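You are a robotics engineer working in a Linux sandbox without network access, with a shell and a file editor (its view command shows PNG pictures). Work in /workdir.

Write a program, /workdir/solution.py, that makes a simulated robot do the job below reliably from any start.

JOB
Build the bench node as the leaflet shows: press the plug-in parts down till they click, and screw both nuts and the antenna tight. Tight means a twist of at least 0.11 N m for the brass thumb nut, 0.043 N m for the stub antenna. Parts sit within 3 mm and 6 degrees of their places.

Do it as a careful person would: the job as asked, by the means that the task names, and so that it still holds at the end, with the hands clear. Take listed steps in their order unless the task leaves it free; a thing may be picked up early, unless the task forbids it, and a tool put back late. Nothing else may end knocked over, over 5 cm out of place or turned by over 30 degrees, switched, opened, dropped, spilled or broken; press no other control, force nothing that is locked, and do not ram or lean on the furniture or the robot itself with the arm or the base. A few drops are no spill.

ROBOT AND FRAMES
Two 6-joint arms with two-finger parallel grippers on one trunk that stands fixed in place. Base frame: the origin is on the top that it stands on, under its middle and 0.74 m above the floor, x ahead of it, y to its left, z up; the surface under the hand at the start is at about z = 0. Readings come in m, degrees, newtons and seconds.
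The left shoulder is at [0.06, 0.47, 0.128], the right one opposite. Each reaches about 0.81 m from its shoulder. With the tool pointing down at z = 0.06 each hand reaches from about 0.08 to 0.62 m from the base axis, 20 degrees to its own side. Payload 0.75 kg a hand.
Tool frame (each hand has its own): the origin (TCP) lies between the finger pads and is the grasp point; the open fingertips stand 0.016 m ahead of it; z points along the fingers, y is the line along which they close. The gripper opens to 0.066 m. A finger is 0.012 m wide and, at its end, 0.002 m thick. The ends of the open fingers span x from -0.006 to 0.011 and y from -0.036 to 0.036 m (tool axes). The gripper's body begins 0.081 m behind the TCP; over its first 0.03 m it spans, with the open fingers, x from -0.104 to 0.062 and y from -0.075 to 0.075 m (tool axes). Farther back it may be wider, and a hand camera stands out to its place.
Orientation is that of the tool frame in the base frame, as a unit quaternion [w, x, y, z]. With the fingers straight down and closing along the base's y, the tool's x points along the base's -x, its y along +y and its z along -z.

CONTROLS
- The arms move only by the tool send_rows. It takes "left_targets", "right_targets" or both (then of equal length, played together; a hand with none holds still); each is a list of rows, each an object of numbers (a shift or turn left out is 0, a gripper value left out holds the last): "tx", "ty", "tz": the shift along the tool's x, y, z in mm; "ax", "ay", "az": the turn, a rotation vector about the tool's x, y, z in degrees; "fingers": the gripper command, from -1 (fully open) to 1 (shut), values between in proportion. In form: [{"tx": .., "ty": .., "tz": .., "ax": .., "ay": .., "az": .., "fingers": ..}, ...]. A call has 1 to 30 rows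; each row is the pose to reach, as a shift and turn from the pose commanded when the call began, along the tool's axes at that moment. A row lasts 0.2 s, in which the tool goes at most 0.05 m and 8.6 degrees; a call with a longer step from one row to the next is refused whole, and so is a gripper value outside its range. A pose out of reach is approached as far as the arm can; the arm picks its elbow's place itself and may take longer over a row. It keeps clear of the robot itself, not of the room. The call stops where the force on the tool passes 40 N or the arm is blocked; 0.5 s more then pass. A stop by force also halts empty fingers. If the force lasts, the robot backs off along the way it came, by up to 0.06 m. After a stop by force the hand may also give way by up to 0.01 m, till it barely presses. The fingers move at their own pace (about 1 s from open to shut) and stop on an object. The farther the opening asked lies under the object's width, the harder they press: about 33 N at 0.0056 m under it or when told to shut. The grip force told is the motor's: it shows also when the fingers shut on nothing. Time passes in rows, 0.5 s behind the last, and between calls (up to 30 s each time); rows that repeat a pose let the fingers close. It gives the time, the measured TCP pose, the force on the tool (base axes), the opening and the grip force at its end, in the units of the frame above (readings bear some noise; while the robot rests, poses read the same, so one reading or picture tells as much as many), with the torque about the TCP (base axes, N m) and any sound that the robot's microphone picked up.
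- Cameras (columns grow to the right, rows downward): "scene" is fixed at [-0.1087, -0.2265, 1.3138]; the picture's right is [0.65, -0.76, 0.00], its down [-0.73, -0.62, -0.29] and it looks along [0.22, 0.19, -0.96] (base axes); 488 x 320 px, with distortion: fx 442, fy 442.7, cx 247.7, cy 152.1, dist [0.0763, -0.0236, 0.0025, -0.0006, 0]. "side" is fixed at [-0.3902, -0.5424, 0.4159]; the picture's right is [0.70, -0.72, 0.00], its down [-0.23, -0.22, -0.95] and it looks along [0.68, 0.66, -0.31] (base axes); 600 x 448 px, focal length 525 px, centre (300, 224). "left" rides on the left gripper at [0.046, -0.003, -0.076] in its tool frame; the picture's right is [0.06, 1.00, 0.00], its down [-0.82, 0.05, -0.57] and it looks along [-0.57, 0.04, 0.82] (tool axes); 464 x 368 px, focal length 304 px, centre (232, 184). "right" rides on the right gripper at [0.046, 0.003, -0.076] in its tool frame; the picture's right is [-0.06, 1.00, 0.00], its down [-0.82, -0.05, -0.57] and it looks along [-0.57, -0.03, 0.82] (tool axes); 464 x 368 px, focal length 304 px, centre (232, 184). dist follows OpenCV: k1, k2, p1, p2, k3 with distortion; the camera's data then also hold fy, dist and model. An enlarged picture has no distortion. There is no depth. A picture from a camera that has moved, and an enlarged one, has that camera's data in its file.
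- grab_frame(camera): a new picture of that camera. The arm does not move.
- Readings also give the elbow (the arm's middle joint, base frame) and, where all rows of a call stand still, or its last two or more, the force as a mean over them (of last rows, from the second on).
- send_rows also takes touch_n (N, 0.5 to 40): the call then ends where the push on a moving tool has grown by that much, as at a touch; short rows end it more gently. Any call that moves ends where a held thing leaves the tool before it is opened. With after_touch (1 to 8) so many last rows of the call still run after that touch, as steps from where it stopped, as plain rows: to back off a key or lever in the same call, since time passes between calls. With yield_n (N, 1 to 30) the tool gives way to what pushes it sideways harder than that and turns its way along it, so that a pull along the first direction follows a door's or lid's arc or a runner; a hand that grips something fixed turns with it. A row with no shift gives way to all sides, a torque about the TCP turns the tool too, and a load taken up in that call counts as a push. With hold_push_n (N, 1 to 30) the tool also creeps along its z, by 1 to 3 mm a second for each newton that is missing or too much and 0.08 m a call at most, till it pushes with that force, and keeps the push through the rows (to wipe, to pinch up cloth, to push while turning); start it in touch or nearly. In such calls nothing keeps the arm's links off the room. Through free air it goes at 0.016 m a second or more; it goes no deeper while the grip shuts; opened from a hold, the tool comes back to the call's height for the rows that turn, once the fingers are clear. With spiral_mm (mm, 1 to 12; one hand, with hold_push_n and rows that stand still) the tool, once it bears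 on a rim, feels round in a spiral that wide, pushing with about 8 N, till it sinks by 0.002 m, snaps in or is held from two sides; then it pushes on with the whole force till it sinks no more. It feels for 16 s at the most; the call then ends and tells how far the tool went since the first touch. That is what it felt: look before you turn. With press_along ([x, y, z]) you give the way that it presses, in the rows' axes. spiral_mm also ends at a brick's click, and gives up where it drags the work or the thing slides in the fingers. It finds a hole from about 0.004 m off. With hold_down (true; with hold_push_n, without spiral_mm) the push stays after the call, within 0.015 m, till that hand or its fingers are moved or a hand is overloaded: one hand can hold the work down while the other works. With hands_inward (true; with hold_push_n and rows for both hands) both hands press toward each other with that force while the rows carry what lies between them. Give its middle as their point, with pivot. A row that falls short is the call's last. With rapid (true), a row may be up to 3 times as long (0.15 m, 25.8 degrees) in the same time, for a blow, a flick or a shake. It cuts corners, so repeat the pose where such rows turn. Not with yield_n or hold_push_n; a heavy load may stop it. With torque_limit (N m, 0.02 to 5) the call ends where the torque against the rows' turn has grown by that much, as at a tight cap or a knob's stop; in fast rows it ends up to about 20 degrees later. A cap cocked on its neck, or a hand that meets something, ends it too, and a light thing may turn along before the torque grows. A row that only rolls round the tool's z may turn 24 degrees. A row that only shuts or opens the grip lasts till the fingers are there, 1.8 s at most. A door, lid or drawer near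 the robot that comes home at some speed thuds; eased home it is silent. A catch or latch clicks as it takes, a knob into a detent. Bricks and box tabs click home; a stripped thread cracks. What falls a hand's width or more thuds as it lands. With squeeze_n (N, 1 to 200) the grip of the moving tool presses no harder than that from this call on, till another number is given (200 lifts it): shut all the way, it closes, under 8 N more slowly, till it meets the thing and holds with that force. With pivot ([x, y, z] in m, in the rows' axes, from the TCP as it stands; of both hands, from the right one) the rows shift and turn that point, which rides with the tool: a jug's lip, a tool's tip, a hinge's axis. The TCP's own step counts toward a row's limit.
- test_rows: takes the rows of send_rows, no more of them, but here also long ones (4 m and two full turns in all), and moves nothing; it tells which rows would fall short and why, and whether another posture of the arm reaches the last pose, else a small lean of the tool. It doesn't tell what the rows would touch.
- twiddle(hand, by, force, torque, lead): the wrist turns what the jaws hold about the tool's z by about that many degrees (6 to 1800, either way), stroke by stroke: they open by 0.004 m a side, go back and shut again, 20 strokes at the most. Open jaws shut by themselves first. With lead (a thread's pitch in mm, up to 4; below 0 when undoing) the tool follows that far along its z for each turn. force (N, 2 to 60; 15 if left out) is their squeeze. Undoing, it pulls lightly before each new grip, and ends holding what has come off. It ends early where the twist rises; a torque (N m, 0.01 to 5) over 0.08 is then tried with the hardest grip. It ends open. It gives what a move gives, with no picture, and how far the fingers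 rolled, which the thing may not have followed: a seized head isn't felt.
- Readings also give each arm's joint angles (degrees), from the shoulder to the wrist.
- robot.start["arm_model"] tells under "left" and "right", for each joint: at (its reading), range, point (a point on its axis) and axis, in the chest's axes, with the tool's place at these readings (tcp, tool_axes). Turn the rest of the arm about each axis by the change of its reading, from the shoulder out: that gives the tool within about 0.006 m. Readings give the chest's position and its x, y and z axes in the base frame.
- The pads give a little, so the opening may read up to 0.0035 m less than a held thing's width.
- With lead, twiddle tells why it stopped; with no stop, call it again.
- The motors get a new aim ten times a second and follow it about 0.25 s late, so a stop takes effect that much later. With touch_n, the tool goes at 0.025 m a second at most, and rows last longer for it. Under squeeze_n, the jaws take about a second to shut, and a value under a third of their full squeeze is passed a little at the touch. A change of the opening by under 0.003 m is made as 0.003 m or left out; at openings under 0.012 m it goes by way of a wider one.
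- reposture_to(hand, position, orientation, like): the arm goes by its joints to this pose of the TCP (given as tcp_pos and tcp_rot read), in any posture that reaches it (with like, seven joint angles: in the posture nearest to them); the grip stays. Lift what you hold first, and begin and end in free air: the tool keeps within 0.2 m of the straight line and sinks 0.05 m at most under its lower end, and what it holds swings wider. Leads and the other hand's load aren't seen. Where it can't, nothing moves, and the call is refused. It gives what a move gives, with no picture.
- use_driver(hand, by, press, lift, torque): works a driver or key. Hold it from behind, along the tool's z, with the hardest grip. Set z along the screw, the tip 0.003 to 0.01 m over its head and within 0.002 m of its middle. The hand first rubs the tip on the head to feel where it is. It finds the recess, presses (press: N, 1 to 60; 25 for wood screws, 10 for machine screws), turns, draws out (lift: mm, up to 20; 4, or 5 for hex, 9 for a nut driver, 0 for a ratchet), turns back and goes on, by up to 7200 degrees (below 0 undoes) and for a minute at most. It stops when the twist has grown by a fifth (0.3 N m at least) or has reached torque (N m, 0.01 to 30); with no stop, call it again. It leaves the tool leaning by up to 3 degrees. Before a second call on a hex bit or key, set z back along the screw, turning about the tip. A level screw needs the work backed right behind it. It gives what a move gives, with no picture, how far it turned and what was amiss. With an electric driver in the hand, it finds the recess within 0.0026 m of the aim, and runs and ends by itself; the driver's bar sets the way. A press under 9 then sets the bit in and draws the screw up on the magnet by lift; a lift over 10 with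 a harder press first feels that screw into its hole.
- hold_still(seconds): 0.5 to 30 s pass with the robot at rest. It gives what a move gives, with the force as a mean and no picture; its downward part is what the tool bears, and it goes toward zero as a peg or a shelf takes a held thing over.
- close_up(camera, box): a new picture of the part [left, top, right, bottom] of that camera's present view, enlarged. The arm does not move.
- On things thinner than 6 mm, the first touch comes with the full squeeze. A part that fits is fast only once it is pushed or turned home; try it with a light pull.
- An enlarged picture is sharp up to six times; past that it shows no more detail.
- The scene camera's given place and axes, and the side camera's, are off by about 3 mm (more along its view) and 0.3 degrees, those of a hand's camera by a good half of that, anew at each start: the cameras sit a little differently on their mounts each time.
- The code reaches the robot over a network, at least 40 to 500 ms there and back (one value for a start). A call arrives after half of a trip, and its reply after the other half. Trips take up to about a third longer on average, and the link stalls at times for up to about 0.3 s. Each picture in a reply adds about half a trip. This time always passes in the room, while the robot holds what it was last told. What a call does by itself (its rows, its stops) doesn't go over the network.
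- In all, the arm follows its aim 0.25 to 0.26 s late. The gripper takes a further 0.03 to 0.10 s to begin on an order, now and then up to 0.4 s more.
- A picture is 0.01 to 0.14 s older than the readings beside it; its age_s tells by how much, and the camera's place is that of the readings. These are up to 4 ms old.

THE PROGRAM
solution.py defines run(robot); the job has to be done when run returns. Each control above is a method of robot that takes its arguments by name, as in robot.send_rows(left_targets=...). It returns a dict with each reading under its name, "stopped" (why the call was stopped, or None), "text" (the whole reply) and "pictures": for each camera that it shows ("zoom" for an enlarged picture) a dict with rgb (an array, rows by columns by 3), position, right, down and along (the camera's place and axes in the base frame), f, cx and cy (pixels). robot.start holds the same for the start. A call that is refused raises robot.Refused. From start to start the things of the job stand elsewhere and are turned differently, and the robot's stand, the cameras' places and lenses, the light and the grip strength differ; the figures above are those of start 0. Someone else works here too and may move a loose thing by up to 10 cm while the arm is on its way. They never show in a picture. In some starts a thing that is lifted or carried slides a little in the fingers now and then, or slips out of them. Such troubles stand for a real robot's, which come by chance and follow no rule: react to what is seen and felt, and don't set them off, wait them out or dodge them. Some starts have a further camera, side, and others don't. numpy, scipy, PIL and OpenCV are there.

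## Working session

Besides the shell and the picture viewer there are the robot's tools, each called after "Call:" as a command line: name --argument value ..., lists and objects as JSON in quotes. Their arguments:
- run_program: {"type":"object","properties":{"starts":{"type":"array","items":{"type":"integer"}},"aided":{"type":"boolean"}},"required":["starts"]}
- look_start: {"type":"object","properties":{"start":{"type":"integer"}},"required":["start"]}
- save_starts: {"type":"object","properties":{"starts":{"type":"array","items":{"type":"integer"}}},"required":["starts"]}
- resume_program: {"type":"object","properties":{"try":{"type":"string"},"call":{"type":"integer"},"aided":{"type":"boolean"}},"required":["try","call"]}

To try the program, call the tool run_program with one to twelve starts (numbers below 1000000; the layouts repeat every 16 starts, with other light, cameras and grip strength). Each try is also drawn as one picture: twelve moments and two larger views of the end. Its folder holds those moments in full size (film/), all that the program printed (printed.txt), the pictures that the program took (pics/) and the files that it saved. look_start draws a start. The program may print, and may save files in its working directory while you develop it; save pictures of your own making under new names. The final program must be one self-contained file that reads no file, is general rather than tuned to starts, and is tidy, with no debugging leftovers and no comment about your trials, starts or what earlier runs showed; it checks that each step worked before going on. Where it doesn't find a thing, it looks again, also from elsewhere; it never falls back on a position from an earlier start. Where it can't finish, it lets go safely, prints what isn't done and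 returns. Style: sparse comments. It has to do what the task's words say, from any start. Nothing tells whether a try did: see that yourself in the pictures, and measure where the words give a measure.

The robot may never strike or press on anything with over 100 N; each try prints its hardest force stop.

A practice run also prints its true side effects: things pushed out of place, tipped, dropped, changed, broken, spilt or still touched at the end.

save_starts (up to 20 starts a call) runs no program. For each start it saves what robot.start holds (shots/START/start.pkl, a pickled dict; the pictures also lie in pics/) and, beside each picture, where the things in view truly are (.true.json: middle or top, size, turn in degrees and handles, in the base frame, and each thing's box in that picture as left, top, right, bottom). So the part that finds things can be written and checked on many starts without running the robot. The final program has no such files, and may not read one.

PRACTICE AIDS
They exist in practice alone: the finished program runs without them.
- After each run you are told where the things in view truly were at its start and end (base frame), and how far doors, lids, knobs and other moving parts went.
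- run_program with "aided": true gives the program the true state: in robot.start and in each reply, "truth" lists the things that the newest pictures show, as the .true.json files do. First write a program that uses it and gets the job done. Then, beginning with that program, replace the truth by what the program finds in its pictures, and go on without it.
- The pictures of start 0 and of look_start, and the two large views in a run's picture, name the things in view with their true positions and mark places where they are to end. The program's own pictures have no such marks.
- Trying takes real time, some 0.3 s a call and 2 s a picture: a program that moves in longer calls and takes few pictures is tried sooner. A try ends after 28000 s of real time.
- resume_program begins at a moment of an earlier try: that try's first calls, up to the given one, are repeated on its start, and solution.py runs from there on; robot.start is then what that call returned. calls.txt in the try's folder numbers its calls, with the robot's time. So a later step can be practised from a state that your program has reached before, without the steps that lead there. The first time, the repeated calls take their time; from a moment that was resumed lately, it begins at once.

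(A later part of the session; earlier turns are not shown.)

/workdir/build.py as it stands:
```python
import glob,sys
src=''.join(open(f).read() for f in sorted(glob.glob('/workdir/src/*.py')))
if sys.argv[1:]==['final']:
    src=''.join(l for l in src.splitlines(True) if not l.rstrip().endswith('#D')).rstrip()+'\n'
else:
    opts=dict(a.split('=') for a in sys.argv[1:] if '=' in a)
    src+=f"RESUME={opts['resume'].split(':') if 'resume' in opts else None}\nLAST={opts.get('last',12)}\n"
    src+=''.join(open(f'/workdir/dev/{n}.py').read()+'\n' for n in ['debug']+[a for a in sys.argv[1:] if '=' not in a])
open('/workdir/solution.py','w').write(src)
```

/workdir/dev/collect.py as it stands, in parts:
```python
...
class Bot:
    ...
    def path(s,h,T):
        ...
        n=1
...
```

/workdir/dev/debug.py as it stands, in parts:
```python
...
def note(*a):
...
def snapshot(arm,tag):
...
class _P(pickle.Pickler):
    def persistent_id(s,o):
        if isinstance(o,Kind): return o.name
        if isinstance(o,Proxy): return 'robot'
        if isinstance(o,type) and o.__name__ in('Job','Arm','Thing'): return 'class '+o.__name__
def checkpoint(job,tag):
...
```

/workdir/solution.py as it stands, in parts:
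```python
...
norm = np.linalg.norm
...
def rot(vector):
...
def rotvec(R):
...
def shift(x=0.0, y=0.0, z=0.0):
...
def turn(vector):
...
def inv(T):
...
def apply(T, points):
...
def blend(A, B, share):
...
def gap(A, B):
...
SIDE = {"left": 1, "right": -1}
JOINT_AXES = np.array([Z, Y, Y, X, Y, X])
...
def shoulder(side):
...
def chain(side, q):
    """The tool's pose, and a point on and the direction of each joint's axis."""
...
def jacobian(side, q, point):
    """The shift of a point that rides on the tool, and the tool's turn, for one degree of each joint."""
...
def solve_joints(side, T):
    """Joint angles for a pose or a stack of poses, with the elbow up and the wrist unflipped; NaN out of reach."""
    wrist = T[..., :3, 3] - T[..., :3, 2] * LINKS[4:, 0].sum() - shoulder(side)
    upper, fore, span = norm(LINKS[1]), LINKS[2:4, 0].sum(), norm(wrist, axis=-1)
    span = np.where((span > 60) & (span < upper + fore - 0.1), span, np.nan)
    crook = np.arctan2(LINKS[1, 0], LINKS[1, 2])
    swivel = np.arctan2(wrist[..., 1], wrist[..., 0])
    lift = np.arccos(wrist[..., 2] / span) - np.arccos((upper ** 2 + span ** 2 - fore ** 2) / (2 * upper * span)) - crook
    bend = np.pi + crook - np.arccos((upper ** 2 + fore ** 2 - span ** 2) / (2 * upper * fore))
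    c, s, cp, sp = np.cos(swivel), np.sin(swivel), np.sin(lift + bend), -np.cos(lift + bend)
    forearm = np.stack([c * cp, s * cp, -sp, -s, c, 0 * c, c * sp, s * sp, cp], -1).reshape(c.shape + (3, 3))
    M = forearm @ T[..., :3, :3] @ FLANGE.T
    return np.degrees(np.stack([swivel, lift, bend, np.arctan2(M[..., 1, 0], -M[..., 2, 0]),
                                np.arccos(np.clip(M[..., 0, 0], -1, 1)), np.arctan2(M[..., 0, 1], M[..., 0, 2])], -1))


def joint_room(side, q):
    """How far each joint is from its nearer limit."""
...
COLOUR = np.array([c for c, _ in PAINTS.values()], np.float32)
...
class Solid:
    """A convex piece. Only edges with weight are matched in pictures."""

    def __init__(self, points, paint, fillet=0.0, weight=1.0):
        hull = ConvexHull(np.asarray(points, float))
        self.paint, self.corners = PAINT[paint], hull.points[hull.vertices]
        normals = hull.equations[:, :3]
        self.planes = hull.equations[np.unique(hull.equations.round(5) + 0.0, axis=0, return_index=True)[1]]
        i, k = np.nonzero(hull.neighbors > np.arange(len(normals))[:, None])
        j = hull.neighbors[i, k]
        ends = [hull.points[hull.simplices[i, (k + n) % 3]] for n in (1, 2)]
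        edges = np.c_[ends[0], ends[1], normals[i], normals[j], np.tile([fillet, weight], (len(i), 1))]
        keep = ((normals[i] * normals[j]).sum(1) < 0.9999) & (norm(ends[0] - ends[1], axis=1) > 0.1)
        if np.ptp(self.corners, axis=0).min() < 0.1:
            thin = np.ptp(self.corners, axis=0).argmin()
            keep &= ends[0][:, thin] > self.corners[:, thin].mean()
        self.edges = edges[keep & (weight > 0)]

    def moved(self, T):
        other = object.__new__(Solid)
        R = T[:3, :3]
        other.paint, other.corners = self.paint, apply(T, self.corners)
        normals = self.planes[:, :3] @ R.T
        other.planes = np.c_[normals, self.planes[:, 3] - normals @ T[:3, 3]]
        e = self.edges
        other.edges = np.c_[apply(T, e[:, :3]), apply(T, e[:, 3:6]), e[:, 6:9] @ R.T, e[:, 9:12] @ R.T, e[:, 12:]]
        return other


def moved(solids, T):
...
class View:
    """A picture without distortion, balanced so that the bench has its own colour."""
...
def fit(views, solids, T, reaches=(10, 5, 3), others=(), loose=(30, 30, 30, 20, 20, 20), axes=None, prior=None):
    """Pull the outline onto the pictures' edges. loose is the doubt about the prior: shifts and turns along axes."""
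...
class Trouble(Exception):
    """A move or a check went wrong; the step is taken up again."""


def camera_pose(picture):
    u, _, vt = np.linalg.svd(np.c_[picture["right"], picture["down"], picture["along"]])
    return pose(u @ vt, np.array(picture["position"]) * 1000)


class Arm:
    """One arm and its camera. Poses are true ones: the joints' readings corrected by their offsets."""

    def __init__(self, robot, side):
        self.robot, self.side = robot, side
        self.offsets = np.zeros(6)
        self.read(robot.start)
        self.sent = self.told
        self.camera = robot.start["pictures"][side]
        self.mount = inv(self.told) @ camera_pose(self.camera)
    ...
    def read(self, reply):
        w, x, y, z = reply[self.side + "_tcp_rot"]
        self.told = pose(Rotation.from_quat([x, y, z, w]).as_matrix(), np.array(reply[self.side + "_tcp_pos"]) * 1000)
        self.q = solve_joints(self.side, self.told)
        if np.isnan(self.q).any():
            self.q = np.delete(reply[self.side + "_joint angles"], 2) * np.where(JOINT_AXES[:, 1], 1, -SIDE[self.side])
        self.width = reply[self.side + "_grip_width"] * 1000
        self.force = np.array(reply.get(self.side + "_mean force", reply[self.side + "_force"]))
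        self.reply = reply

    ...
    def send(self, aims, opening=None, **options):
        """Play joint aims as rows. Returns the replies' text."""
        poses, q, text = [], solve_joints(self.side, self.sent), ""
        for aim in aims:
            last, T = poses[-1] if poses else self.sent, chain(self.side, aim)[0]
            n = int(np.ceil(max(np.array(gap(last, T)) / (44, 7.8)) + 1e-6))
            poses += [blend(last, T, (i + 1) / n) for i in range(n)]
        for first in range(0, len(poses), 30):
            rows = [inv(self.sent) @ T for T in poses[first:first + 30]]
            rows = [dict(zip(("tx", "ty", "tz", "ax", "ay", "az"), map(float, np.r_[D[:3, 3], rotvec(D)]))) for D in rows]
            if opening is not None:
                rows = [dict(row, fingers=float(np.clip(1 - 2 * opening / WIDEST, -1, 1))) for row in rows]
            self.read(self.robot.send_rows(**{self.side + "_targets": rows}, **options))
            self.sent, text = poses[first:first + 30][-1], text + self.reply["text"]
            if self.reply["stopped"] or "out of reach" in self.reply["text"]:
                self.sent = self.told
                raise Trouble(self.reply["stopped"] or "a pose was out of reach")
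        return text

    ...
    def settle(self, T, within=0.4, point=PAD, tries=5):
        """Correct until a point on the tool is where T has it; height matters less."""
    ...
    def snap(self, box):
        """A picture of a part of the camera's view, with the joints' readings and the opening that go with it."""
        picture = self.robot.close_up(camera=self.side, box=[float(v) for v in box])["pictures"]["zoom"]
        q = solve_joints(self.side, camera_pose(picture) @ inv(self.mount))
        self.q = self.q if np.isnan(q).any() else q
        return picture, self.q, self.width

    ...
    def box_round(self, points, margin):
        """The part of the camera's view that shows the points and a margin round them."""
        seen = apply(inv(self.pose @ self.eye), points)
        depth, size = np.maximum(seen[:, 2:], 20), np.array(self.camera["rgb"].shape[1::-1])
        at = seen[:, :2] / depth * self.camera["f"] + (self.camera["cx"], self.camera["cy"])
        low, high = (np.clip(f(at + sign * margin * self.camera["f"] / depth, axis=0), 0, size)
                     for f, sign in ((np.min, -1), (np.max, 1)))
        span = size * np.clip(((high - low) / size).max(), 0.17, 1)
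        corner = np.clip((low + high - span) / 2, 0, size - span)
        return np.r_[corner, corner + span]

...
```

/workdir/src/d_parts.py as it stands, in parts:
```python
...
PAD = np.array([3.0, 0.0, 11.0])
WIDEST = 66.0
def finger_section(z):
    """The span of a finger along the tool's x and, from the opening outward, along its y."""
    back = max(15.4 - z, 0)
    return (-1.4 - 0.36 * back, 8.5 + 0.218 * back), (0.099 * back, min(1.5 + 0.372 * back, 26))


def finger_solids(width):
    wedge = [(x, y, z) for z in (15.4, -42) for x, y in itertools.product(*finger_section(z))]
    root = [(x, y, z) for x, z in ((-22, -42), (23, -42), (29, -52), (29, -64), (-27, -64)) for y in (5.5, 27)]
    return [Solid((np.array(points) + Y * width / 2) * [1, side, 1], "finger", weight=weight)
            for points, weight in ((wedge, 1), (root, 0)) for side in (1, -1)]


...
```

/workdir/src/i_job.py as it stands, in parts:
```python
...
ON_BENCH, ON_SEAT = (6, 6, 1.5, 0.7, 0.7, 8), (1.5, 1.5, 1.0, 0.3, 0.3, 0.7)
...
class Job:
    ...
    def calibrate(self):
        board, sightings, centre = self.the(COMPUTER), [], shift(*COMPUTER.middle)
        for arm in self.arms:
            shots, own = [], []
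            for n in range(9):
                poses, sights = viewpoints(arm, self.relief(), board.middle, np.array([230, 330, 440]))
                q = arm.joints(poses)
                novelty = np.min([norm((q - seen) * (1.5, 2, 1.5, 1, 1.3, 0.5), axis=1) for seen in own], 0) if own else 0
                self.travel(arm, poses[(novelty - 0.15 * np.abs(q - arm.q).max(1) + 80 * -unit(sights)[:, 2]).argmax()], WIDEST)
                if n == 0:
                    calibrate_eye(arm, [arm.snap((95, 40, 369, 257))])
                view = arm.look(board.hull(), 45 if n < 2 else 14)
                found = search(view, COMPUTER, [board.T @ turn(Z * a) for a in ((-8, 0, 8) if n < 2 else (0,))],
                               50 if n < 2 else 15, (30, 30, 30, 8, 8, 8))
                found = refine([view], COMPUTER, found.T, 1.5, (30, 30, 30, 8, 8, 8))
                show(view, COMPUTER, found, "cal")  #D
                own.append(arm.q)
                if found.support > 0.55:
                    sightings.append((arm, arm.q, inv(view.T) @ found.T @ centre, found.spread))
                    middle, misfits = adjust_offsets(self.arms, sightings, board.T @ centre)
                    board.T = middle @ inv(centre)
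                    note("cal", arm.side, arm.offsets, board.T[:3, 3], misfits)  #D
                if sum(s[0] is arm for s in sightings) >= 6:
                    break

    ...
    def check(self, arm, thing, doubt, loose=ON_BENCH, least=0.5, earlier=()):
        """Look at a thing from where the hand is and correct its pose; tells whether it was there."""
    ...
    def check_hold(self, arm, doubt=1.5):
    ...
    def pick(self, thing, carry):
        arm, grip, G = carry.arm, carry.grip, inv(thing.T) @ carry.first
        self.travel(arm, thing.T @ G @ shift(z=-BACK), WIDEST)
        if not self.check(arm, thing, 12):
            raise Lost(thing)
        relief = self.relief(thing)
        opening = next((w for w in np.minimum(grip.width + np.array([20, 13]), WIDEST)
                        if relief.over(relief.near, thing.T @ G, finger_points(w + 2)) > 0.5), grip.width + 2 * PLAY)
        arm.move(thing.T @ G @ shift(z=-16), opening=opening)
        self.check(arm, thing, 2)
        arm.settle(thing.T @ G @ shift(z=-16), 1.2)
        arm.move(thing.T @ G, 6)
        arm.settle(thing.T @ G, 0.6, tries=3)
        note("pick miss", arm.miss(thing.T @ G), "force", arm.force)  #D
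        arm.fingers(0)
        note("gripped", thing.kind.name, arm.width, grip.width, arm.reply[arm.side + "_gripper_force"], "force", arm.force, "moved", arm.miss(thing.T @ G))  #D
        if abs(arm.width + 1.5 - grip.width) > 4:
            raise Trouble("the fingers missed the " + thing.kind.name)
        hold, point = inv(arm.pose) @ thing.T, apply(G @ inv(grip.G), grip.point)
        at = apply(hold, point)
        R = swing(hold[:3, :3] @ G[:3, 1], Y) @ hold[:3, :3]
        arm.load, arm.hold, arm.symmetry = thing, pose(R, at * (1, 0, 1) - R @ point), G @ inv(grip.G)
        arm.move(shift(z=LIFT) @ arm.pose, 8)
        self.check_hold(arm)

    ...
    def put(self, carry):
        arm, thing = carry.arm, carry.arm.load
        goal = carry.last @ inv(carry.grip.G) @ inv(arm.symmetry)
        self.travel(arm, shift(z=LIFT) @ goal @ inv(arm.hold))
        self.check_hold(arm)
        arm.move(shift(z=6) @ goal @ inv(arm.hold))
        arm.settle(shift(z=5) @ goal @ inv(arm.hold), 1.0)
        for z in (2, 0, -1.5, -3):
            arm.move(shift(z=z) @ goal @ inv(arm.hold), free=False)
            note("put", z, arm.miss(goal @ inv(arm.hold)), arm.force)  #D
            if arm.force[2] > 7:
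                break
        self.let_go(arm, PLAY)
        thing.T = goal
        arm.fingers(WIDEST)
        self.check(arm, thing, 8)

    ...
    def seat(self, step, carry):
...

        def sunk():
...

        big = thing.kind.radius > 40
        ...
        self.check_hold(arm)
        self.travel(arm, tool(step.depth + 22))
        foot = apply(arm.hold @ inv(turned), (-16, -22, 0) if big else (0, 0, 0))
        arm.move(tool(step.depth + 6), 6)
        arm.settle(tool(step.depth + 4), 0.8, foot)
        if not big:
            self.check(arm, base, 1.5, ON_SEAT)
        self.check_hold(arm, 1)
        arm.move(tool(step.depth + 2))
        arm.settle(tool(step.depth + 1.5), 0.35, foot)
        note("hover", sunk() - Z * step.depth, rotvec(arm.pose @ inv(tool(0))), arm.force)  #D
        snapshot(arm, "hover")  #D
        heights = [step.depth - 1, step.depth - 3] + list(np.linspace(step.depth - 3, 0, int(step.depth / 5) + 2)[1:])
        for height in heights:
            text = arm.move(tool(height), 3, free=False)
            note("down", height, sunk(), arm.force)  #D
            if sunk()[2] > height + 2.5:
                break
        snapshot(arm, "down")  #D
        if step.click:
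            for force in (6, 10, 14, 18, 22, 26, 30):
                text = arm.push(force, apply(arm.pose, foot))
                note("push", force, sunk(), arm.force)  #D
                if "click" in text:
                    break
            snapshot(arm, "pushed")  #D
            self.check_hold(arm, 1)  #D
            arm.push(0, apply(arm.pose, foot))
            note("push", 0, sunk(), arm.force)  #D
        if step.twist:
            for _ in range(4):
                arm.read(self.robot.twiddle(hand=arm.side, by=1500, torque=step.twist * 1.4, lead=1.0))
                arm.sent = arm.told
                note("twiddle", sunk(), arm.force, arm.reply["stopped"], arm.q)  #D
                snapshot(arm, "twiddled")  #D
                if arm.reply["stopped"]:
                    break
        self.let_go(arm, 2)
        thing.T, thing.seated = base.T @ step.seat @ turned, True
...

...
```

```bash
cd /workdir && cat > src/f_arm.py <<'EOF'
# ---------------------------------------------------------------- arms

STIFFNESS = np.radians([130.0, 280.0, 230.0, 40.0, 100.0, 12.0])
CENTRE = np.array([280.0, 0.0, 60.0])
SHOULDER = np.eye(6)[1]


class Trouble(Exception):
    """A move or a check went wrong; the step is taken up again."""


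class Friction:
    """How far the joints trail their aims, learnt by a Kalman filter.

    Its state: the error of the commanded pose as it is reckoned, each joint's sag and each joint's dead band."""

    def __init__(self, side):
        self.side, self.state = side, np.r_[np.zeros(12), np.ones(6)]
        self.spread = np.diag(np.r_[np.zeros(6), 0.05, 0.3, 0.15, 0.1, 0.1, 0.05, 0.4, 0.2, [0.4] * 4] ** 2)
        self.doubt(4, 0.5)

    def doubt(self, mm, degrees):
        self.spread[:6], self.spread[:, :6] = 0, 0
        self.spread[:6, :6] = np.diag(np.repeat([mm, degrees], 3) ** 2)

    def model(self, q):
        reach = norm((chain(self.side, q)[1][4] - shoulder(self.side))[:2])
        return (np.array([0, -0.0018 * reach, -0.25, 0, 0, 0]),
                np.array([0.09, 0.35 + 0.0016 * reach, 0.22, 0.12, 0.1, 0.1]))

    def lead(self, q, way):
        sag, band = self.model(q)
        return sag + self.state[6:12] + way * band * np.clip(self.state[12:], 0.3, 2.5)

    def learn(self, q, way, trailed, distance):
        """Take in a move that ended in free air. Returns the correction of the commanded pose."""
        drift = np.array([0.3, 1, 1, 0.7, 0.7, 0.3]) * (0.02 + 0.004 * distance)
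        self.spread[6:12, 6:12] += np.diag(drift ** 2)
        H = np.c_[-np.linalg.pinv(jacobian(self.side, q, CENTRE)), np.eye(6), np.diag(way * self.model(q)[1])][way != 0]
        noise = np.diag(np.array([0.07, 0.13, 0.13, 0.11, 0.13, 0.11])[way != 0] ** 2) * (1 + min(distance, 20) / 10)
        gain = self.spread @ H.T @ np.linalg.inv(H @ self.spread @ H.T + noise)
        self.state += gain @ np.clip(trailed - self.lead(q, way), -1.5, 1.5)[way != 0]
        self.spread -= gain @ H @ self.spread
        error, self.state[:6] = self.state[:6].copy(), 0
        return pose(rot(error[3:]), CENTRE + error[:3]) @ shift(*-CENTRE)


class Arm:
    """One arm and its camera. Poses are true ones: the joints' readings corrected by their offsets."""

    def __init__(self, robot, side):
        self.robot, self.side = robot, side
        self.offsets, self.friction = np.zeros(6), Friction(side)
        self.read(robot.start)
        self.sent = chain(side, self.q)[0]
        self.camera = robot.start["pictures"][side]
        u, _, vt = np.linalg.svd(np.c_[self.camera["right"], self.camera["down"], self.camera["along"]])
        self.eye = inv(self.sent) @ pose(u @ vt, np.array(self.camera["position"]) * 1000)
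        self.bench, self.load, self.hold = COLOUR[0], None, None

    def read(self, reply):
        """The joint readings are coarse; the tool's reading refines them."""
        w, x, y, z = reply[self.side + "_tcp_rot"]
        told = pose(Rotation.from_quat([x, y, z, w]).as_matrix(), np.array(reply[self.side + "_tcp_pos"]) * 1000)
        q = np.delete(reply[self.side + "_joint angles"], 2) * np.where(JOINT_AXES[:, 1], 1, -SIDE[self.side])
        T, weight = chain(self.side, q)[0], np.repeat([1 / 0.12, 1 / 0.05], 3)
        J = jacobian(self.side, q, T[:3, 3]) * weight[:, None]
        miss = np.r_[told[:3, 3] - T[:3, 3], rotvec(told @ inv(T))] * weight
        self.q = q + np.linalg.solve(J.T @ J + np.eye(6) / 0.03 ** 2, J.T @ miss)
        self.width = reply[self.side + "_grip_width"] * 1000
        self.force = np.array(reply.get(self.side + "_mean force", reply[self.side + "_force"]))
        self.reply = reply

    def pose_at(self, q):
        return chain(self.side, q + self.offsets)[0]

    @property
    def pose(self):
        return self.pose_at(self.q)

    @property
    def aim(self):
        aim = solve_joints(self.side, self.sent)
        return self.q if np.isnan(aim).any() else aim

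    def joints(self, T):
        return solve_joints(self.side, T) - self.offsets

    def room(self, T):
        return joint_room(self.side, self.joints(T)).min(-1)

    def lose_track(self, mm, degrees):
        self.sent = chain(self.side, self.q)[0]
        self.friction.doubt(mm, degrees)

    def send(self, aims, opening=None, **options):
        """Play joint aims as rows. Returns the replies' text."""
        poses, text = [], ""
        for aim in aims:
            last, T = poses[-1] if poses else self.sent, chain(self.side, aim)[0]
            n = int(np.ceil(max(np.array(gap(last, T)) / (44, 7.8)) + 1e-6))
            poses += [blend(last, T, (i + 1) / n) for i in range(n)]
        for first in range(0, len(poses), 30):
            rows = [inv(self.sent) @ T for T in poses[first:first + 30]]
            rows = [dict(zip(("tx", "ty", "tz", "ax", "ay", "az"), map(float, np.r_[D[:3, 3], rotvec(D)]))) for D in rows]
            if opening is not None:
                rows = [dict(row, fingers=float(np.clip(1 - 2 * opening / WIDEST, -1, 1))) for row in rows]
            self.read(self.robot.send_rows(**{self.side + "_targets": rows}, **options))
            self.sent, text = poses[first:first + 30][-1], text + self.reply["text"]
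            if self.reply["stopped"] or "out of reach" in self.reply["text"]:
                self.lose_track(4, 0.5)
                raise Trouble(self.reply["stopped"] or "a pose was out of reach")
        return text

    def follow(self, path, opening=None, free=True):
        """Go along joint postures, leading each joint by as much as its friction holds it back."""
        if np.isnan(path).any():
            raise Trouble("a pose was out of reach")
        start = q = self.q
        centre, band = self.friction.lead(q, 0), self.friction.lead(q, 1) - self.friction.lead(q, 0)
        way, aims = 0.6 * np.clip((self.aim - q - centre) / band, -1, 1), []
        before = path[-2] if len(path) > 1 else q
        ease = (0.55, 0.85) if np.abs(path[-1] - before).max() > 0.6 else ()
        for goal in [*path[:-1], *(before + share * (path[-1] - before) for share in ease), path[-1]]:
            going = np.abs(goal - q) > 0.035
            turned = going & (np.sign(goal - q) * way < 0.3)
            way = np.where(going, np.sign(goal - q), way)
            if turned[1] and not aims:
                aims.append(q + self.friction.lead(q, 0.6 * way))
            q = np.where(going, goal, q)
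            aims.append(q + self.friction.lead(q, way))
        text = self.send(aims + aims[-1:], opening)
        if free:
            way = np.where(np.abs(way) == 1, way, 0)
            self.sent = self.friction.learn(self.q, way, aims[-1] - self.q, np.abs(self.q - start).max()) @ self.sent
        trace(self, start, path[-1], way)  #D
        return text

    def line(self, T, stride=12.0):
        here = self.pose
        n = int(np.ceil(max(np.array(gap(here, T)) / (stride, 6.0)) + 1e-6))
        return self.joints(np.array([blend(here, T, (i + 1) / n) for i in range(n)]))

    def move(self, T, stride=12.0, opening=None, free=True):
        return self.follow(self.line(T, stride), opening, free)

    def miss(self, T, point=PAD):
        return apply(T, point) - apply(self.pose, point)

    def lever(self, point):
        """How a point on the tool moves for one degree of each joint."""
        return jacobian(self.side, self.q + self.offsets, apply(self.pose, point))[:3]

    def poise(self, T, point, height, within, tries=10):
        """Hover at about that height, where a dip of the shoulder alone brings the point to its place at T.

        The joints stick and slip, so only the first three correct, and only as far as is needed."""
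        for n in range(tries + 1):
            J, miss = self.lever(point), self.miss(T, point)
            aside = miss - J[:, 1] * miss[2] / J[2, 1]
            goal = self.joints(T) + SHOULDER * height / J[2, 1]
            askew = gap(self.pose, self.pose_at(goal))[1]
            level = -1.2 < -miss[2] - height < 1.8
            note("   poise", n, aside[:2], -miss[2], askew)  #D
            if n == tries or (level and askew < 0.7 and norm(aside) < within * (1 + 0.08 * n)):
                return norm(aside)
            if askew < 0.7 and norm(aside) < 3:
                step = np.linalg.solve(J[:, :3], aside + J[:, 1] / J[2, 1] * (miss[2] + height))
                step *= norm(J[:2, :3], axis=0) * np.abs(step) > 0.55 * within
                rise = -miss[2] + J[2, 2] * step[2] - height
                step[1] = 0 if -0.7 < rise < 1.2 else -rise / J[2, 1]
                goal = self.q + np.r_[step, 0, 0, 0]
            self.follow([goal])

    def dip(self, depth, point=PAD, free=False):
        """Lower a point on the tool by the shoulder alone."""
        step, n = SHOULDER * -depth / self.lever(point)[2, 1], int(abs(depth) / 2) + 1
        return self.follow([self.q + step * (i + 1) / n for i in range(n)], free=free)

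    def fingers(self, opening):
        return self.send([self.aim], opening)

    def push(self, force, point, rows=4):
        """Press down at a point on the tool with the joints' springs, so that no force goes sideways."""
        give = np.degrees(self.lever(point)[2]) / 1000 * -force / STIFFNESS
        start, goal = self.aim, self.q + self.friction.lead(self.q, 0.5 * np.sign(give) * SHOULDER) + give
        return self.send([start + (goal - start) * min((i + 1) / rows, 1) for i in range(rows + 2)])

    def snap(self, box):
        """A picture of a part of the camera's view, with the joints' readings and the opening that go with it."""
        return self.robot.close_up(camera=self.side, box=[float(v) for v in box])["pictures"]["zoom"], self.q, self.width

    def view(self, picture, q, width):
        tool = self.pose_at(q)
        load = moved(self.load.kind.solids, self.hold) if self.load else []
        view = View(picture, tool @ self.eye, self.bench, moved(finger_solids(width) + load, tool))
        self.bench = view.bench
        return view

    def box_round(self, points, margin):
        """The part of the camera's view that shows the points and a margin round them."""
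        seen = apply(inv(self.pose @ self.eye), points)
        depth, size = np.maximum(seen[:, 2:], 20), np.array(self.camera["rgb"].shape[1::-1])
        at = seen[:, :2] / depth * self.camera["f"] + (self.camera["cx"], self.camera["cy"])
        low, high = (np.clip(f(at + sign * margin * self.camera["f"] / depth, axis=0), 0, size)
                     for f, sign in ((np.min, -1), (np.max, 1)))
        span = size * np.clip(((high - low) / size).max(), 0.17, 1)
        corner = np.clip((low + high - span) / 2, 0, size - span)
        return np.r_[corner, corner + span]

    def look(self, points, margin):
        return self.view(*self.snap(self.box_round(points, margin)))


EOF
cat > src/h_sight.py <<'EOF'
# ---------------------------------------------------------------- calibration

TIP = shift(z=16)
OFFSET_DOUBT = np.array([1.5, 1.0, 1.0, 4.0, 4.0, 4.0, 0.2, 0.2, 0.1])


def calibrate_eye(arm):
    """Find the camera's true place on the hand from the open fingertips in its picture."""
    picture, _, width = arm.snap(np.tile(arm.camera["rgb"].shape[1::-1], 2) * (0.2, 0.1, 0.8, 0.7))
    found = fit([View(picture, arm.eye, arm.bench)], moved(finger_solids(width), inv(TIP)), TIP,
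                (24, 16, 10, 6, 4, 3, 3), loose=(2, 2, 3, 0.2, 0.2, 0.2))
    note("eye", arm.side, found.support, found.T[:3, 3] - TIP[:3, 3], rotvec(found.T))  #D
    if found.support > 0.4:
        arm.eye, arm.lean = TIP @ inv(found.T) @ arm.eye, np.zeros(3)
    return found.support > 0.4


def adjust_offsets(arms, sightings, board):
    """Joint offsets, turns of the cameras about the fingertips and a level pose of the board that fit all sightings."""
    stiff = np.diag(1 / np.r_[OFFSET_DOUBT, OFFSET_DOUBT, 1e3, 1e3, 1e3] ** 2)
    slack = np.diag(np.square([0.3, 0.3, 0.4, 0.25, 0.25, 0.06]))
    for width in (1e5, 1e4, 300, 40, 15, 15):
        H, misfits = stiff.copy(), []
        g = -stiff @ np.r_[arms[0].offsets, arms[0].lean, arms[1].offsets, arms[1].lean, 0, 0, 0]
        for arm, q, seen, spread in sightings:
            tool = arm.pose_at(q)
            T, tip = tool @ arm.eye @ seen, tool @ TIP
            miss = np.r_[board[:3, 3] - T[:3, 3], rotvec(board @ inv(T))]
            J, k = np.zeros((6, 21)), 9 * arms.index(arm)
            J[:, k:k + 6], J[:, 18:] = jacobian(arm.side, q + arm.offsets, T[:3, 3]), -np.eye(6)[:, [0, 1, 5]]
            J[:, k + 6:k + 9] = np.r_[np.radians(np.cross(tip[:3, :3].T, T[:3, 3] - tip[:3, 3])).T, tip[:3, :3]]
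            W = np.linalg.inv(spread + slack)
            misfits.append(miss @ W @ miss)
            W /= 1 + misfits[-1] / width
            H, g = H + J.T @ W @ J, g + J.T @ W @ miss
        step = np.linalg.solve(H, g)
        for arm, own in zip(arms, step[:18].reshape(2, 9)):
            arm.offsets, arm.lean = arm.offsets + own[:6], arm.lean + own[6:]
            arm.eye = TIP @ turn(own[6:]) @ inv(TIP) @ arm.eye
        board = shift(*step[18:20]) @ board @ turn(Z * step[20])
    return board, np.array(misfits)


EOF
python3 - <<'EOF'
p='/workdir/src/d_parts.py'
s=open(p).read()
s=s.replace("back = max(15.4 - z, 0)","back = max(16 - z, 0)").replace("for z in (15.4, -42) for","for z in (16, -42) for")
open(p,'w').write(s)
p='/workdir/src/f_arm.py'
s=open(p).read()
s=s.replace("self.offsets, self.friction = np.zeros(6), Friction(side)","self.offsets, self.lean, self.friction = np.zeros(6), np.zeros(3), Friction(side)")
open(p,'w').write(s)
p='/workdir/src/i_job.py'
s=open(p).read()
s=s.replace("calibrate_eye(arm, [arm.snap((95, 40, 369, 257))])","calibrate_eye(arm)")
s=s.replace('''        arm.settle(thing.T @ G @ shift(z=-16), 1.2)
        arm.move(thing.T @ G, 6)
        arm.settle(thing.T @ G, 0.6, tries=3)
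''','''        arm.move(shift(z=3) @ thing.T @ G @ shift(z=-3), 6)
        arm.poise(thing.T @ G, PAD, 2.5, 0.7, 4)
        for _ in range(3):
            if arm.miss(thing.T @ G)[2] < -0.7:
                arm.dip(-arm.miss(thing.T @ G)[2] - 0.2)
''')
a=s.index("        foot = apply(arm.hold @ inv(turned)")
b=s.index("        if step.twist:\n            for _ in range(4)")
s=s[:a]+'''        foot = apply(arm.hold @ inv(turned), (-16, -22, 0) if big else (0, 0, 0))
        for attempt in range(4):
            arm.move(tool(step.depth + 5), 6)
            if not big:
                self.check(arm, base, 1.5, ON_SEAT)
            self.check_hold(arm, 1)
            arm.poise(tool(step.depth), foot, 2.5, 0.35)
            note("hover", sunk() - Z * step.depth, rotvec(arm.pose @ inv(tool(0))), arm.force)  #D
            snapshot(arm, "hover")  #D
            for _ in range(3):
                arm.dip(min(sunk()[2] - step.depth + 3, 4), foot)
                note("dip", sunk() - Z * step.depth, arm.force)  #D
                if sunk()[2] < step.depth - 2.2:
                    break
            snapshot(arm, "dipped")  #D
            self.check_hold(arm, 1)
            note("dipped", sunk() - Z * step.depth, arm.force)  #D
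            if sunk()[2] < step.depth - 2.2 or not big:
                break
        for height in np.linspace(step.depth - 3, -1, int(step.depth / 8) + 2)[1:]:
            text = arm.move(tool(height), 3, free=False)
            note("down", height, sunk(), arm.force)  #D
            if sunk()[2] > height + 2.5:
                break
        snapshot(arm, "down")  #D
        if step.click:
            for force in (6, 10, 14, 18, 22, 26, 30):
                text = arm.push(force, foot)
                note("push", force, sunk(), arm.force)  #D
                if "click" in text:
                    break
            snapshot(arm, "pushed")  #D
            self.check_hold(arm, 1)  #D
            arm.push(0, foot)
            note("push", 0, sunk(), arm.force)  #D
'''+s[b:]
s=s.replace("                arm.sent = arm.told\n","                arm.lose_track(4, 0.5)\n")
s=s.replace('''        arm.settle(shift(z=5) @ goal @ inv(arm.hold), 1.0)
        for z in (2, 0, -1.5, -3):
            arm.move(shift(z=z) @ goal @ inv(arm.hold), free=False)
            note("put", z, arm.miss(goal @ inv(arm.hold)), arm.force)  #D
            if arm.force[2] > 7:
                break
''','''        arm.poise(goal @ inv(arm.hold), PAD, 3, 1.5, 2)
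        for _ in range(5):
            before = arm.miss(goal @ inv(arm.hold))[2]
            arm.dip(max(-before, 0) + 1.5)
            note("put", arm.miss(goal @ inv(arm.hold)), arm.force)  #D
            if arm.miss(goal @ inv(arm.hold))[2] - before < 0.6 * (max(-before, 0) + 1.5):
                break
''')
open(p,'w').write(s)
p='/workdir/dev/debug.py'
s=open(p).read()
s=s.replace("('Job','Arm','Thing')","('Job','Arm','Thing','Friction')")
s+='''_TR=open('trace.txt','w')
def trace(arm,start,goal,way):
    _TR.write(f"{_S['calls']} {arm.side[0]} d {goal-start} way {np.round(way).astype(int)} err {arm.q-goal} mm {(arm.pose@shift(*PAD)-arm.pose_at(goal)@shift(*PAD))[:3,3]} st {arm.friction.state[6:]}\\n"); _TR.flush()
'''
open(p,'w').write(s)
EOF
python3 build.py aided last=5 && cd /tmp && python3 -c "
import runpy; g=runpy.run_path('/workdir/solution.py')"
```

```text
(no output)
```

Call:
run_program --starts '[1,5]' --aided true

```text
start 1: the program ran to its end; ended at 519 s after 319 calls; force stops 0; side effects: nd control is still touched; picture: runs/014_start1/film.png
truly, at the start (base frame, m): node chassis middle [0.254, -0.097, 0.021], turned 99.0 degrees; computer board middle [0.237, 0.062, 0.031], turned -70.0 degrees; controller board middle [0.11, 0.099, 0.008], turned -74.0 degrees; nylon spacer middle [0.332, 0.217, 0.01], turned -58.0 degrees; nylon spacer middle [0.131, -0.164, 0.01], turned 33.0 degrees; chip cooler middle [0.121, -0.05, 0.008], turned 50.0 degrees; brass thumb nut middle [0.265, -0.236, 0.008], turned 30.0 degrees; brass thumb nut middle [0.174, -0.201, 0.008], turned 111.0 degrees; four-pole plug middle [0.129, -0.12, 0.006], turned -163.0 degrees; three-pole plug middle [0.465, -0.243, 0.006],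 turned 24.0 degrees; radio module middle [0.169, -0.404, 0.01], turned 99.0 degrees; clip-in fan middle [0.414, 0.038, 0.01], turned -1.0 degrees; stub antenna middle [0.359, -0.26, 0.033], turned 96.0 degrees; board rest middle [0.235, 0.067, 0.011], turned -70.0 degrees; board rest middle [0.335, 0.08, 0.011], turned -90.0 degrees; peg block middle [0.351, -0.182, 0.008], turned -84.0 degrees
truly, at the end (base frame, m): node chassis middle [0.254, -0.097, 0.021], turned 99.0 degrees; computer board middle [0.253, -0.097, 0.022], turned 99.0 degrees; controller board middle [0.108, 0.103, 0.008], turned -73.0 degrees; nylon spacer middle [0.283, -0.137, 0.025], turned -157.0 degrees; nylon spacer middle [0.274, -0.08, 0.025], turned 99.0 degrees; chip cooler middle [0.258, -0.113, 0.024], turned 99.0 degrees; brass thumb nut middle [0.265, -0.236, 0.008], turned 30.0 degrees; brass thumb nut middle [0.174, -0.201, 0.008], turned 111.0 degrees; four-pole plug middle [0.129, -0.12, 0.006], turned -163.0 degrees; three-pole plug middle [0.465, -0.243, 0.006], turned 24.0 degrees; radio module middle [0.169, -0.404, 0.01], turned 99.0 degrees; clip-in fan middle [0.414, 0.038, 0.01], turned -1.0 degrees; stub antenna middle [0.359, -0.26, 0.033], turned 96.0 degrees; board rest middle [0.235, 0.067, 0.011], turned -70.0 degrees; scrap tray middle [0.27, -0.515, 0.014], turned -90.0 degrees; board rest middle [0.335, 0.08, 0.011], turned -90.0 degrees

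start 5: the program ran to its end; ended at 460 s after 311 calls; force stops 0; side effects: none; picture: runs/014_start5/film.png
truly, at the start (base frame, m): node chassis middle [0.221, -0.033, 0.021], turned -95.0 degrees; computer board middle [0.246, 0.118, 0.031], turned -92.0 degrees; controller board middle [0.395, 0.267, 0.008], turned -143.0 degrees; nylon spacer middle [0.169, -0.284, 0.01], turned -69.0 degrees; nylon spacer middle [0.155, -0.186, 0.01], turned 134.0 degrees; chip cooler middle [0.285, 0.307, 0.008], turned -8.0 degrees; brass thumb nut middle [0.24, -0.216, 0.008], turned 167.0 degrees; brass thumb nut middle [0.364, -0.213, 0.008], turned -118.0 degrees; four-pole plug middle [0.103, -0.062, 0.006], turned -56.0 degrees; three-pole plug middle [0.415, -0.004, 0.006], turned -157.0 degrees; radio module middle [0.121, -0.149, 0.01], turned 87.0 degrees; clip-in fan middle [0.105, 0.022, 0.01], turned -176.0 degrees; stub antenna middle [0.354, -0.152, 0.033], turned 98.0 degrees; locking bar middle [0.315, 0.43, 0.006], turned -90.0 degrees; purple fuse carrier middle [0.331, 0.57, 0.013], turned -99.0 degrees; knurled nut middle [0.235, 0.446, 0.019], turned 90.0 degrees
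truly, at the end (base frame, m): node chassis middle [0.221, -0.033, 0.021], turned -95.0 degrees; computer board middle [0.221, -0.034, 0.022], turned -95.0 degrees; controller board middle [0.222, -0.033, 0.032], turned -95.0 degrees; nylon spacer middle [0.203, 0.014, 0.025], turned -33.0 degrees; nylon spacer middle [0.199, -0.044, 0.025], turned 106.0 degrees; chip cooler middle [0.22, -0.017, 0.024], turned 84.0 degrees; brass thumb nut middle [0.24, -0.216, 0.008], turned 167.0 degrees; brass thumb nut middle [0.364, -0.213, 0.008], turned -118.0 degrees; four-pole plug middle [0.103, -0.062, 0.006], turned -56.0 degrees; three-pole plug middle [0.415, -0.004, 0.006], turned -157.0 degrees; radio module middle [0.121, -0.149, 0.01], turned 87.0 degrees; clip-in fan middle [0.105, 0.022, 0.01], turned -176.0 degrees; stub antenna middle [0.354, -0.152, 0.033], turned 98.0 degrees; peg block middle [0.344, -0.074, 0.008], turned -82.0 degrees; board rest middle [0.246, 0.124, 0.011], turned -92.0 degrees; scrap tray middle [0.27, -0.465, 0.014], turned -90.0 degrees
```

```bash
cd /workdir && grep -A400 "===== computer" runs/014_start5/log.txt | grep -v "poise\|checkpoint" | sed 's/^\[[0-9]* [0-9]*s c[0-9]*\] //' | cut -c1-150; for s in 1 5; do grep "poise" runs/014_start$s/log.txt | awk '{printf "%s ", $5}'; echo; done; tail -12 runs/014_start1/log.txt | cut -c1-170
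```

```text
===== computer board
plan computer board left final True cost 0.38 0.41 lean 0.00 0.80 w 58
#18 check computer board sup 0.72 len 880 d [-0.61 -0.36 -1.74] [-1.26 -0.86  0.67]
#19 check computer board sup 0.68 len 906 d [ 0.58  0.09 -0.18] [-0.24  0.62 -0.24]
pick miss [ 0.19 -0.3  -0.55] force [-0.1  0.5  1.4]
gripped computer board 57.00 58 29.10 force [-0.73  1.7   2.6 ] moved [ 0.35 -0.21 -0.42]
#20 hold computer board sup 0.81 len 954 d [ 0.31  0.09 -1.2 ] [0.04 1.74 0.42]
sight_base views 1
#21 check chassis sup 0.76 len 141 d [-1.51  0.33 -1.27] [ 0.15 -0.1   0.71]
#22 hold computer board sup 0.82 len 961 d [ 0.02  0.   -0.06] [ 0.17  0.11 -0.05]
#23 hold computer board sup 0.82 len 968 d [-0.02  0.02  0.1 ] [ 0.07 -0.02 -0.  ]
hover [0.01 0.   2.16] [ 0.23  0.12 -0.02] [ 3.2 -7.2 -1.1]
dip [-1.12 -0.64  0.06] [-0.5  3.   2.2]
dip [-1.08 -0.62 -0.15] [-1.4  3.7  3.4]
dip [-1.02 -0.62 -0.14] [-0.8  3.5  3.3]
#26 hold computer board sup 0.82 len 969 d [-0.09  0.01 -0.03] [ 0.07  0.53 -0.01]
dipped [-1.   -0.63 -0.1 ] [-0.8  3.5  3.3]
#27 hold computer board sup 0.82 len 975 d [ 0.  0. -0.] [0.05 0.06 0.  ]
hover [ 0.48 -0.08  1.11] [-0.23  0.18 -0.12] [-0.6  0.1 -1.2]
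dip [0.89 0.2  0.12] [-1.7  2.6  3.1]
dip [ 0.88  0.19 -0.04] [-0.6  1.7  3. ]
dip [ 0.75  0.14 -0.23] [0.3 0.5 3.5]
#30 hold computer board sup 0.82 len 991 d [-0.19  0.05 -0.01] [ 0.1   1.25 -0.02]
dipped [ 0.78  0.18 -0.21] [0.3 0.5 3.5]
#31 hold computer board sup 0.82 len 1002 d [-0.08  0.01  0.01] [0.11 0.34 0.01]
hover [0.62 0.15 2.75] [-0.22 -0.18 -0.11] [ 2.1 -7.4 -0.2]
dip [ 0.13 -0.77  0.39] [-1.3  1.8  3.6]
dip [ 0.17 -0.79  0.15] [-0.3  1.3  3. ]
dip [ 0.01 -0.76 -0.12] [-0.3  1.1  4.4]
#34 hold computer board sup 0.81 len 1011 d [-0.12  0.03 -0.01] [ 0.13  0.91 -0.01]
dipped [ 0.02 -0.75 -0.1 ] [-0.3  1.1  4.4]
#35 hold computer board sup 0.81 len 1016 d [-0.    0.01  0.01] [0.06 0.   0.  ]
hover [0.8  0.48 3.85] [-0.36  0.19 -0.07] [ 0.9 -2.  -2.6]
dip [1.36 0.64 0.27] [0.5 2.8 1.5]
dip [ 1.19  0.74 -0.45] [0.  3.  3.1]
dip [ 1.15  0.81 -0.7 ] [-0.1  3.7  3.9]
#38 hold computer board sup 0.82 len 1020 d [-0.14  0.02 -0.05] [ 0.12  0.88 -0.01]
dipped [ 1.18  0.82 -0.63] [-0.1  3.7  3.9]
down 23.00 [ 1.18  0.88 31.07] [ 2.  -4.7  3.1]
#40 check chassis sup 0.94 len 298 d [ 1.08 -1.1  -1.08] [ 0.23  0.24 -0.64]
#41 after computer board sup 0.79 len 822 d [-0.01  1.04  2.77] [ 0.48  0.32 -0.62]
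===== cooler
plan cooler left final True cost 0.00 0.01 lean 0.00 0.40 w 28
#42 check cooler sup 0.89 len 295 d [ 1.84 -0.62 -0.55] [-0.8   0.03  0.41]
#43 check cooler sup 0.88 len 331 d [ 0.05  0.11 -0.26] [-1.09  0.18  0.08]
pick miss [-0.87  0.25 -0.05] force [ 0.  -0.3  2.5]
gripped cooler 27.20 28 28.70 force [ 0.14 -0.07  2.71] moved [-0.6   0.28  0.15]
#44 hold cooler sup 0.84 len 340 d [-0.23  0.15 -0.22] [ 0.08  0.89 -0.  ]
sight_base views 1
#45 check computer board sup 0.71 len 551 d [-0.27  1.3   3.14] [ 0.68 -0.03 -0.67]
#46 hold cooler sup 0.81 len 344 d [ 0.12 -0.05 -0.17] [-0.08 -0.35  0.16]
#47 check computer board sup 0.73 len 566 d [-0.07 -0.29 -0.09] [-0.09  0.22 -0.03]
#48 hold cooler sup 0.93 len 346 d [0.08 0.04 0.16] [ 0.09 -0.29 -0.06]
hover [0.61 0.48 2.93] [-0.   -0.21 -0.06] [ 2.6 -7.9 -0.2]
dip [-0.15  0.17 -1.83] [-1.7  5.5  2.8]
dip [-0.29  0.15 -1.8 ] [-1.9  3.9  2.3]
dip [-0.3   0.23 -1.8 ] [-0.8  3.4  3.5]
#51 hold cooler sup 0.93 len 341 d [-0.1   0.05  0.05] [-0.3   0.14  0.06]
dipped [-0.4   0.31 -1.85] [-0.8  3.4  3.5]
down -1.00 [1.11 0.97 1.24] [ 2.3 -7.7 -0.3]
push 6 [1.22 1.14 0.97] [ 0.42 -1.23  4.46]
push 10 [1.02 0.9  0.53] [ 1.   -2.73 14.52]
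  reply send_rows heard: snap
push 14 [ 0.37  0.9  -0.53] [ 1.93 -5.82 15.04]
push 18 [ 0.4   0.94 -0.49] [ 1.69 -6.19 19.18]
push 22 [ 0.25  0.94 -0.61] [ 2.21 -8.86 21.95]
push 26 [ 0.27  0.9  -0.75] [ 2.53 -8.89 27.19]
push 30 [ 0.29  0.88 -0.8 ] [  3.6  -10.52  30.8 ]
#54 hold cooler sup 0.89 len 353 d [ 0.16 -0.17 -0.62] [-1.19 -1.01 -0.01]
push 0 [ 0.47  0.64 -0.15] [ 0.86 -2.64  2.9 ]
#55 check computer board sup 0.71 len 845 d [ 0.45 -0.04  0.07] [-0.03  0.22  0.65]
#56 after cooler sup 0.94 len 284 d [ 0.13  0.1  -0.15] [-0.2  -1.48 -0.62]
===== spacer
plan spacer right final True cost 0.14 0.02 lean 0.00 0.38 w 12
#57 check spacer sup 0.95 len 57 d [ 3.12 -1.35  0.97] [ 0.09 -0.34 -0.2 ]
#58 check spacer sup 0.95 len 56 d [ 0.13  0.29 -0.62] [-0.03 -0.01  0.15]
pick miss [-0.59 -0.81  1.09] force [-0.7 -1.6  0.4]
gripped spacer 10.20 12 29.30 force [-0.18 -0.72  0.57] moved [-0.23 -0.66  1.07]
#59 hold spacer sup 0.81 len 57 d [-0.02 -0.01 -0.  ] [-0.01 -0.03 -0.04]
sight_base views 1
#60 check chassis sup 0.68 len 272 d [ 0.84 -1.87 -0.95] [-0.17 -0.31  0.02]
#61 hold spacer sup 0.86 len 57 d [ 0.03 -0.01  0.02] [ 0.01  0.12 -0.04]
#62 check chassis sup 0.77 len 207 d [-0.2   0.17  0.5 ] [-0.14 -0.01 -0.06]
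#63 hold spacer sup 0.80 len 57 d [ 0.02 -0.   -0.03] [ 0.04 -0.02 -0.04]
hover [-0.36 -0.06  2.13] [-0.3  -0.01  0.24] [-2.4 -5.3  0.3]
dip [-0.45 -0.4  -0.4 ] [-0.6 -1.2  2.8]
dip [-0.63 -0.62 -2.34] [-1.5 -3.4  1.6]
#66 hold spacer sup 0.83 len 57 d [ 0.01  0.02 -0.03] [-0.09  0.03 -0.05]
dipped [-0.62 -0.65 -2.31] [-1.5 -3.4  1.6]
down 20.30 [-0.81  0.16 21.23] [2.3 8.8 0.8]
down 13.20 [-0.83  0.01 13.03] [-0.4  1.9  1.5]
down 6.10 [-0.53 -0.29  6.93] [-0.2  1.9  1.5]
down -1.00 [-1.43 -0.19  2.37] [-0.2  2.9 14.4]
#68 check chassis sup 0.74 len 277 d [-0.25  0.15 -0.35] [-0.07 -0.1   0.06]
#69 after spacer sup 0.42 len 50 d [-0.18  0.41  5.43] [ 2.07 -0.44  0.19]
===== spacer
plan spacer right final True cost 0.00 0.00 lean 0.00 0.23 w 12
#70 check spacer sup 0.93 len 57 d [ 2.35 -1.23  0.48] [-0.13 -0.37  0.1 ]
#71 check spacer sup 0.90 len 56 d [ 0.15 -0.01 -0.28] [ 0.04 -0.01  0.35]
pick miss [ 0.58 -0.57 -0.46] force [ 0.  -1.1  1.2]
gripped spacer 10.90 12 29.10 force [-0.86 -2.48  0.59] moved [0.95 0.31 0.62]
#72 hold spacer sup 0.74 len 58 d [-0.04 -0.01  0.13] [-0.16 -0.   -0.04]
sight_base views 1
#73 check chassis sup 0.79 len 308 d [ 0.63 -0.24 -0.96] [ 0.08 -0.72 -0.2 ]
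#74 hold spacer sup 0.84 len 58 d [-0.14 -0.01  0.23] [ 0.1   0.43 -0.03]
#75 check chassis sup 0.67 len 262 d [0.1  0.15 0.79] [-0.   -0.09 -0.  ]
#76 hold spacer sup 0.84 len 58 d [ 0.05  0.02 -0.21] [ 0.02 -0.07 -0.03]
hover [-0.69  0.33  2.94] [ 0.47 -0.13 -0.05] [-0.6 -3.3  0.2]
dip [-0.86 -0.28 -0.35] [-1.4 -4.3  0. ]
dip [-0.66 -0.32 -2.15] [ 0.2 -1.4  1.5]
dip [-0.74 -0.31 -2.44] [ 0.4 -1.5  1.7]
#79 hold spacer sup 0.85 len 58 d [ 0.07 -0.01 -0.15] [-0.04 -0.04 -0.05]
dipped [-0.76 -0.37 -2.29] [ 0.4 -1.5  1.7]
down 20.30 [-0.73 -0.41 21.4 ] [0.9 2.9 2.9]
down 13.20 [-1.3  -0.28 13.25] [-0.2  0.9  1.9]
down 6.10 [-0.85 -0.46  6.29] [-0.9  1.7  1.8]
down -1.00 [-1.27 -0.45  2.97] [-0.1 -0.5 17.1]
#81 check chassis sup 0.76 len 372 d [-0.26  0.32 -0.53] [ 0.06 -0.05  0.24]
#82 after spacer sup 0.87 len 50 d [-0.09  1.14  3.62] [0.12 0.79 0.31]
===== controller board
plan controller board left final True cost 0.22 0.01 lean 20.90 0.95 w 25
#83 check controller board sup 0.81 len 1132 d [ 0.26  0.25 -0.15] [ 0.21  0.41 -0.01]
#84 check controller board sup 0.82 len 1081 d [-0.29  0.06 -0.15] [ 0.03 -0.03  0.03]
pick miss [-0.58  0.22 -0.69] force [-1.8  0.9  1.1]
gripped controller board 23.70 25 29.00 force [-1.07  0.27  3.6 ] moved [-0.55  0.81 -0.58]
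#85 hold controller board sup 0.77 len 887 d [-0.04 -0.02  0.08] [-0.16  0.13  0.42]
sight_base views 1
#86 check chassis sup 0.72 len 118 d [-1.27  1.74  1.01] [ 0.13  0.16 -0.07]
#87 hold controller board sup 0.78 len 886 d [ 0.09 -0.01  0.08] [0.09 0.08 0.01]
#88 hold controller board sup 0.79 len 888 d [-0.06 -0.03  0.06] [ 0.14 -0.03  0.02]
hover [-0.05  0.03  1.58] [-0.39 -0.08 -0.14] [-0.6  1.8 -1.3]
dip [ 0.29  0.14 -1.44] [-1.   3.5  0. ]
dip [ 1.08  0.53 -1.86] [-0.2  2.3  0.6]
dip [ 1.07  0.53 -1.94] [-0.6  2.3  0.9]
#91 hold controller board sup 0.78 len 886 d [ 0.04  0.   -0.02] [-0.04  0.05 -0.06]
dipped [ 1.04  0.53 -1.92] [-0.6  2.3  0.9]
#92 hold controller board sup 0.79 len 886 d [-0.    0.    0.03] [ 0.05 -0.01  0.01]
hover [0.65 0.34 2.24] [-0.09  0.1   0.05] [-2.   5.3 -0.4]
dip [ 0.87  0.5  -1.3 ] [-0.9  4.7 -0.7]
dip [ 0.91  0.25 -2.68] [-1.8  4.2  0.8]
#95 hold controller board sup 0.79 len 888 d [-0.07  0.01  0.03] [ 0.06 -0.04 -0.03]
dipped [ 0.98  0.26 -2.71] [-1.8  4.2  0.8]
down 3.20 [0.1  0.5  4.74] [ 3.3 -8.1  0.2]
down -1.00 [ 0.03 -0.06  0.58] [ 0.4 -0.4  5. ]
push 6 [ 0.07 -0.06  0.51] [ 0.51 -0.65  5.77]
push 10 [-0.08  0.19  0.12] [-0.17  0.11  7.79]
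push 14 [-0.08  0.18 -0.01] [ 0.31 -2.74 14.32]
push 18 [-0.02  0.22 -0.21] [ 0.13 -3.18 16.24]
push 22 [-0.1   0.31 -0.13] [ 0.67 -5.88 21.08]
push 26 [-0.21  0.27 -0.42] [ 1.42 -8.66 24.2 ]
push 30 [-0.12  0.27 -0.46] [ 1.77 -8.64 28.94]
#98 hold controller board sup 0.78 len 928 d [-0.02 -0.07 -0.38] [ 1.44  0.7  -0.23]
push 0 [-0.    0.41  0.01] [-0.29  0.82 -0.28]
#99 check chassis sup 0.92 len 249 d [-0.18 -1.01 -2.46] [-0.07  0.1   0.02]
#100 after controller board sup 0.82 len 1132 d [0.93 0.64 2.04] [-0.18  0.99 -0.19]
0 1 2 3 0 1 2 3 4 0 1 2 3 4 0 0 1 2 0 1 2 0 0 1 0 1 2 3 4 5 6 0 1 2 3 4 0 1 0 1 0 1 2 3 4 5 0 1 2 0 1 2 0 1 2 3 4 
0 1 2 3 4 0 1 2 3 4 0 1 2 3 4 5 6 7 8 9 10 0 1 0 1 2 3 0 1 0 1 2 0 1 2 0 1 0 1 2 3 4 0 1 2 3 0 1 0 1 2 3 4 5 6 0 1 
[319 519s c9] gripped controller board 41.80 31 29.70 force [0.68 0.93 7.29] moved [ 0.13  2.14 -0.95]
[319 519s c9] Traceback (most recent call last):
  File "solution.py", line 1527, in run
    checkpoint(job,n); note('=====',step.kind.name); job.do(step)
                                                     ~~~~~~^^^^^^
  File "solution.py", line 1431, in do
    self.pick(thing, carry)
    ~~~~~~~~~^^^^^^^^^^^^^^
  File "solution.py", line 1304, in pick
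    raise Trouble("the fingers missed the " + thing.kind.name)
<run_path>.Trouble: the fingers missed the controller board
```

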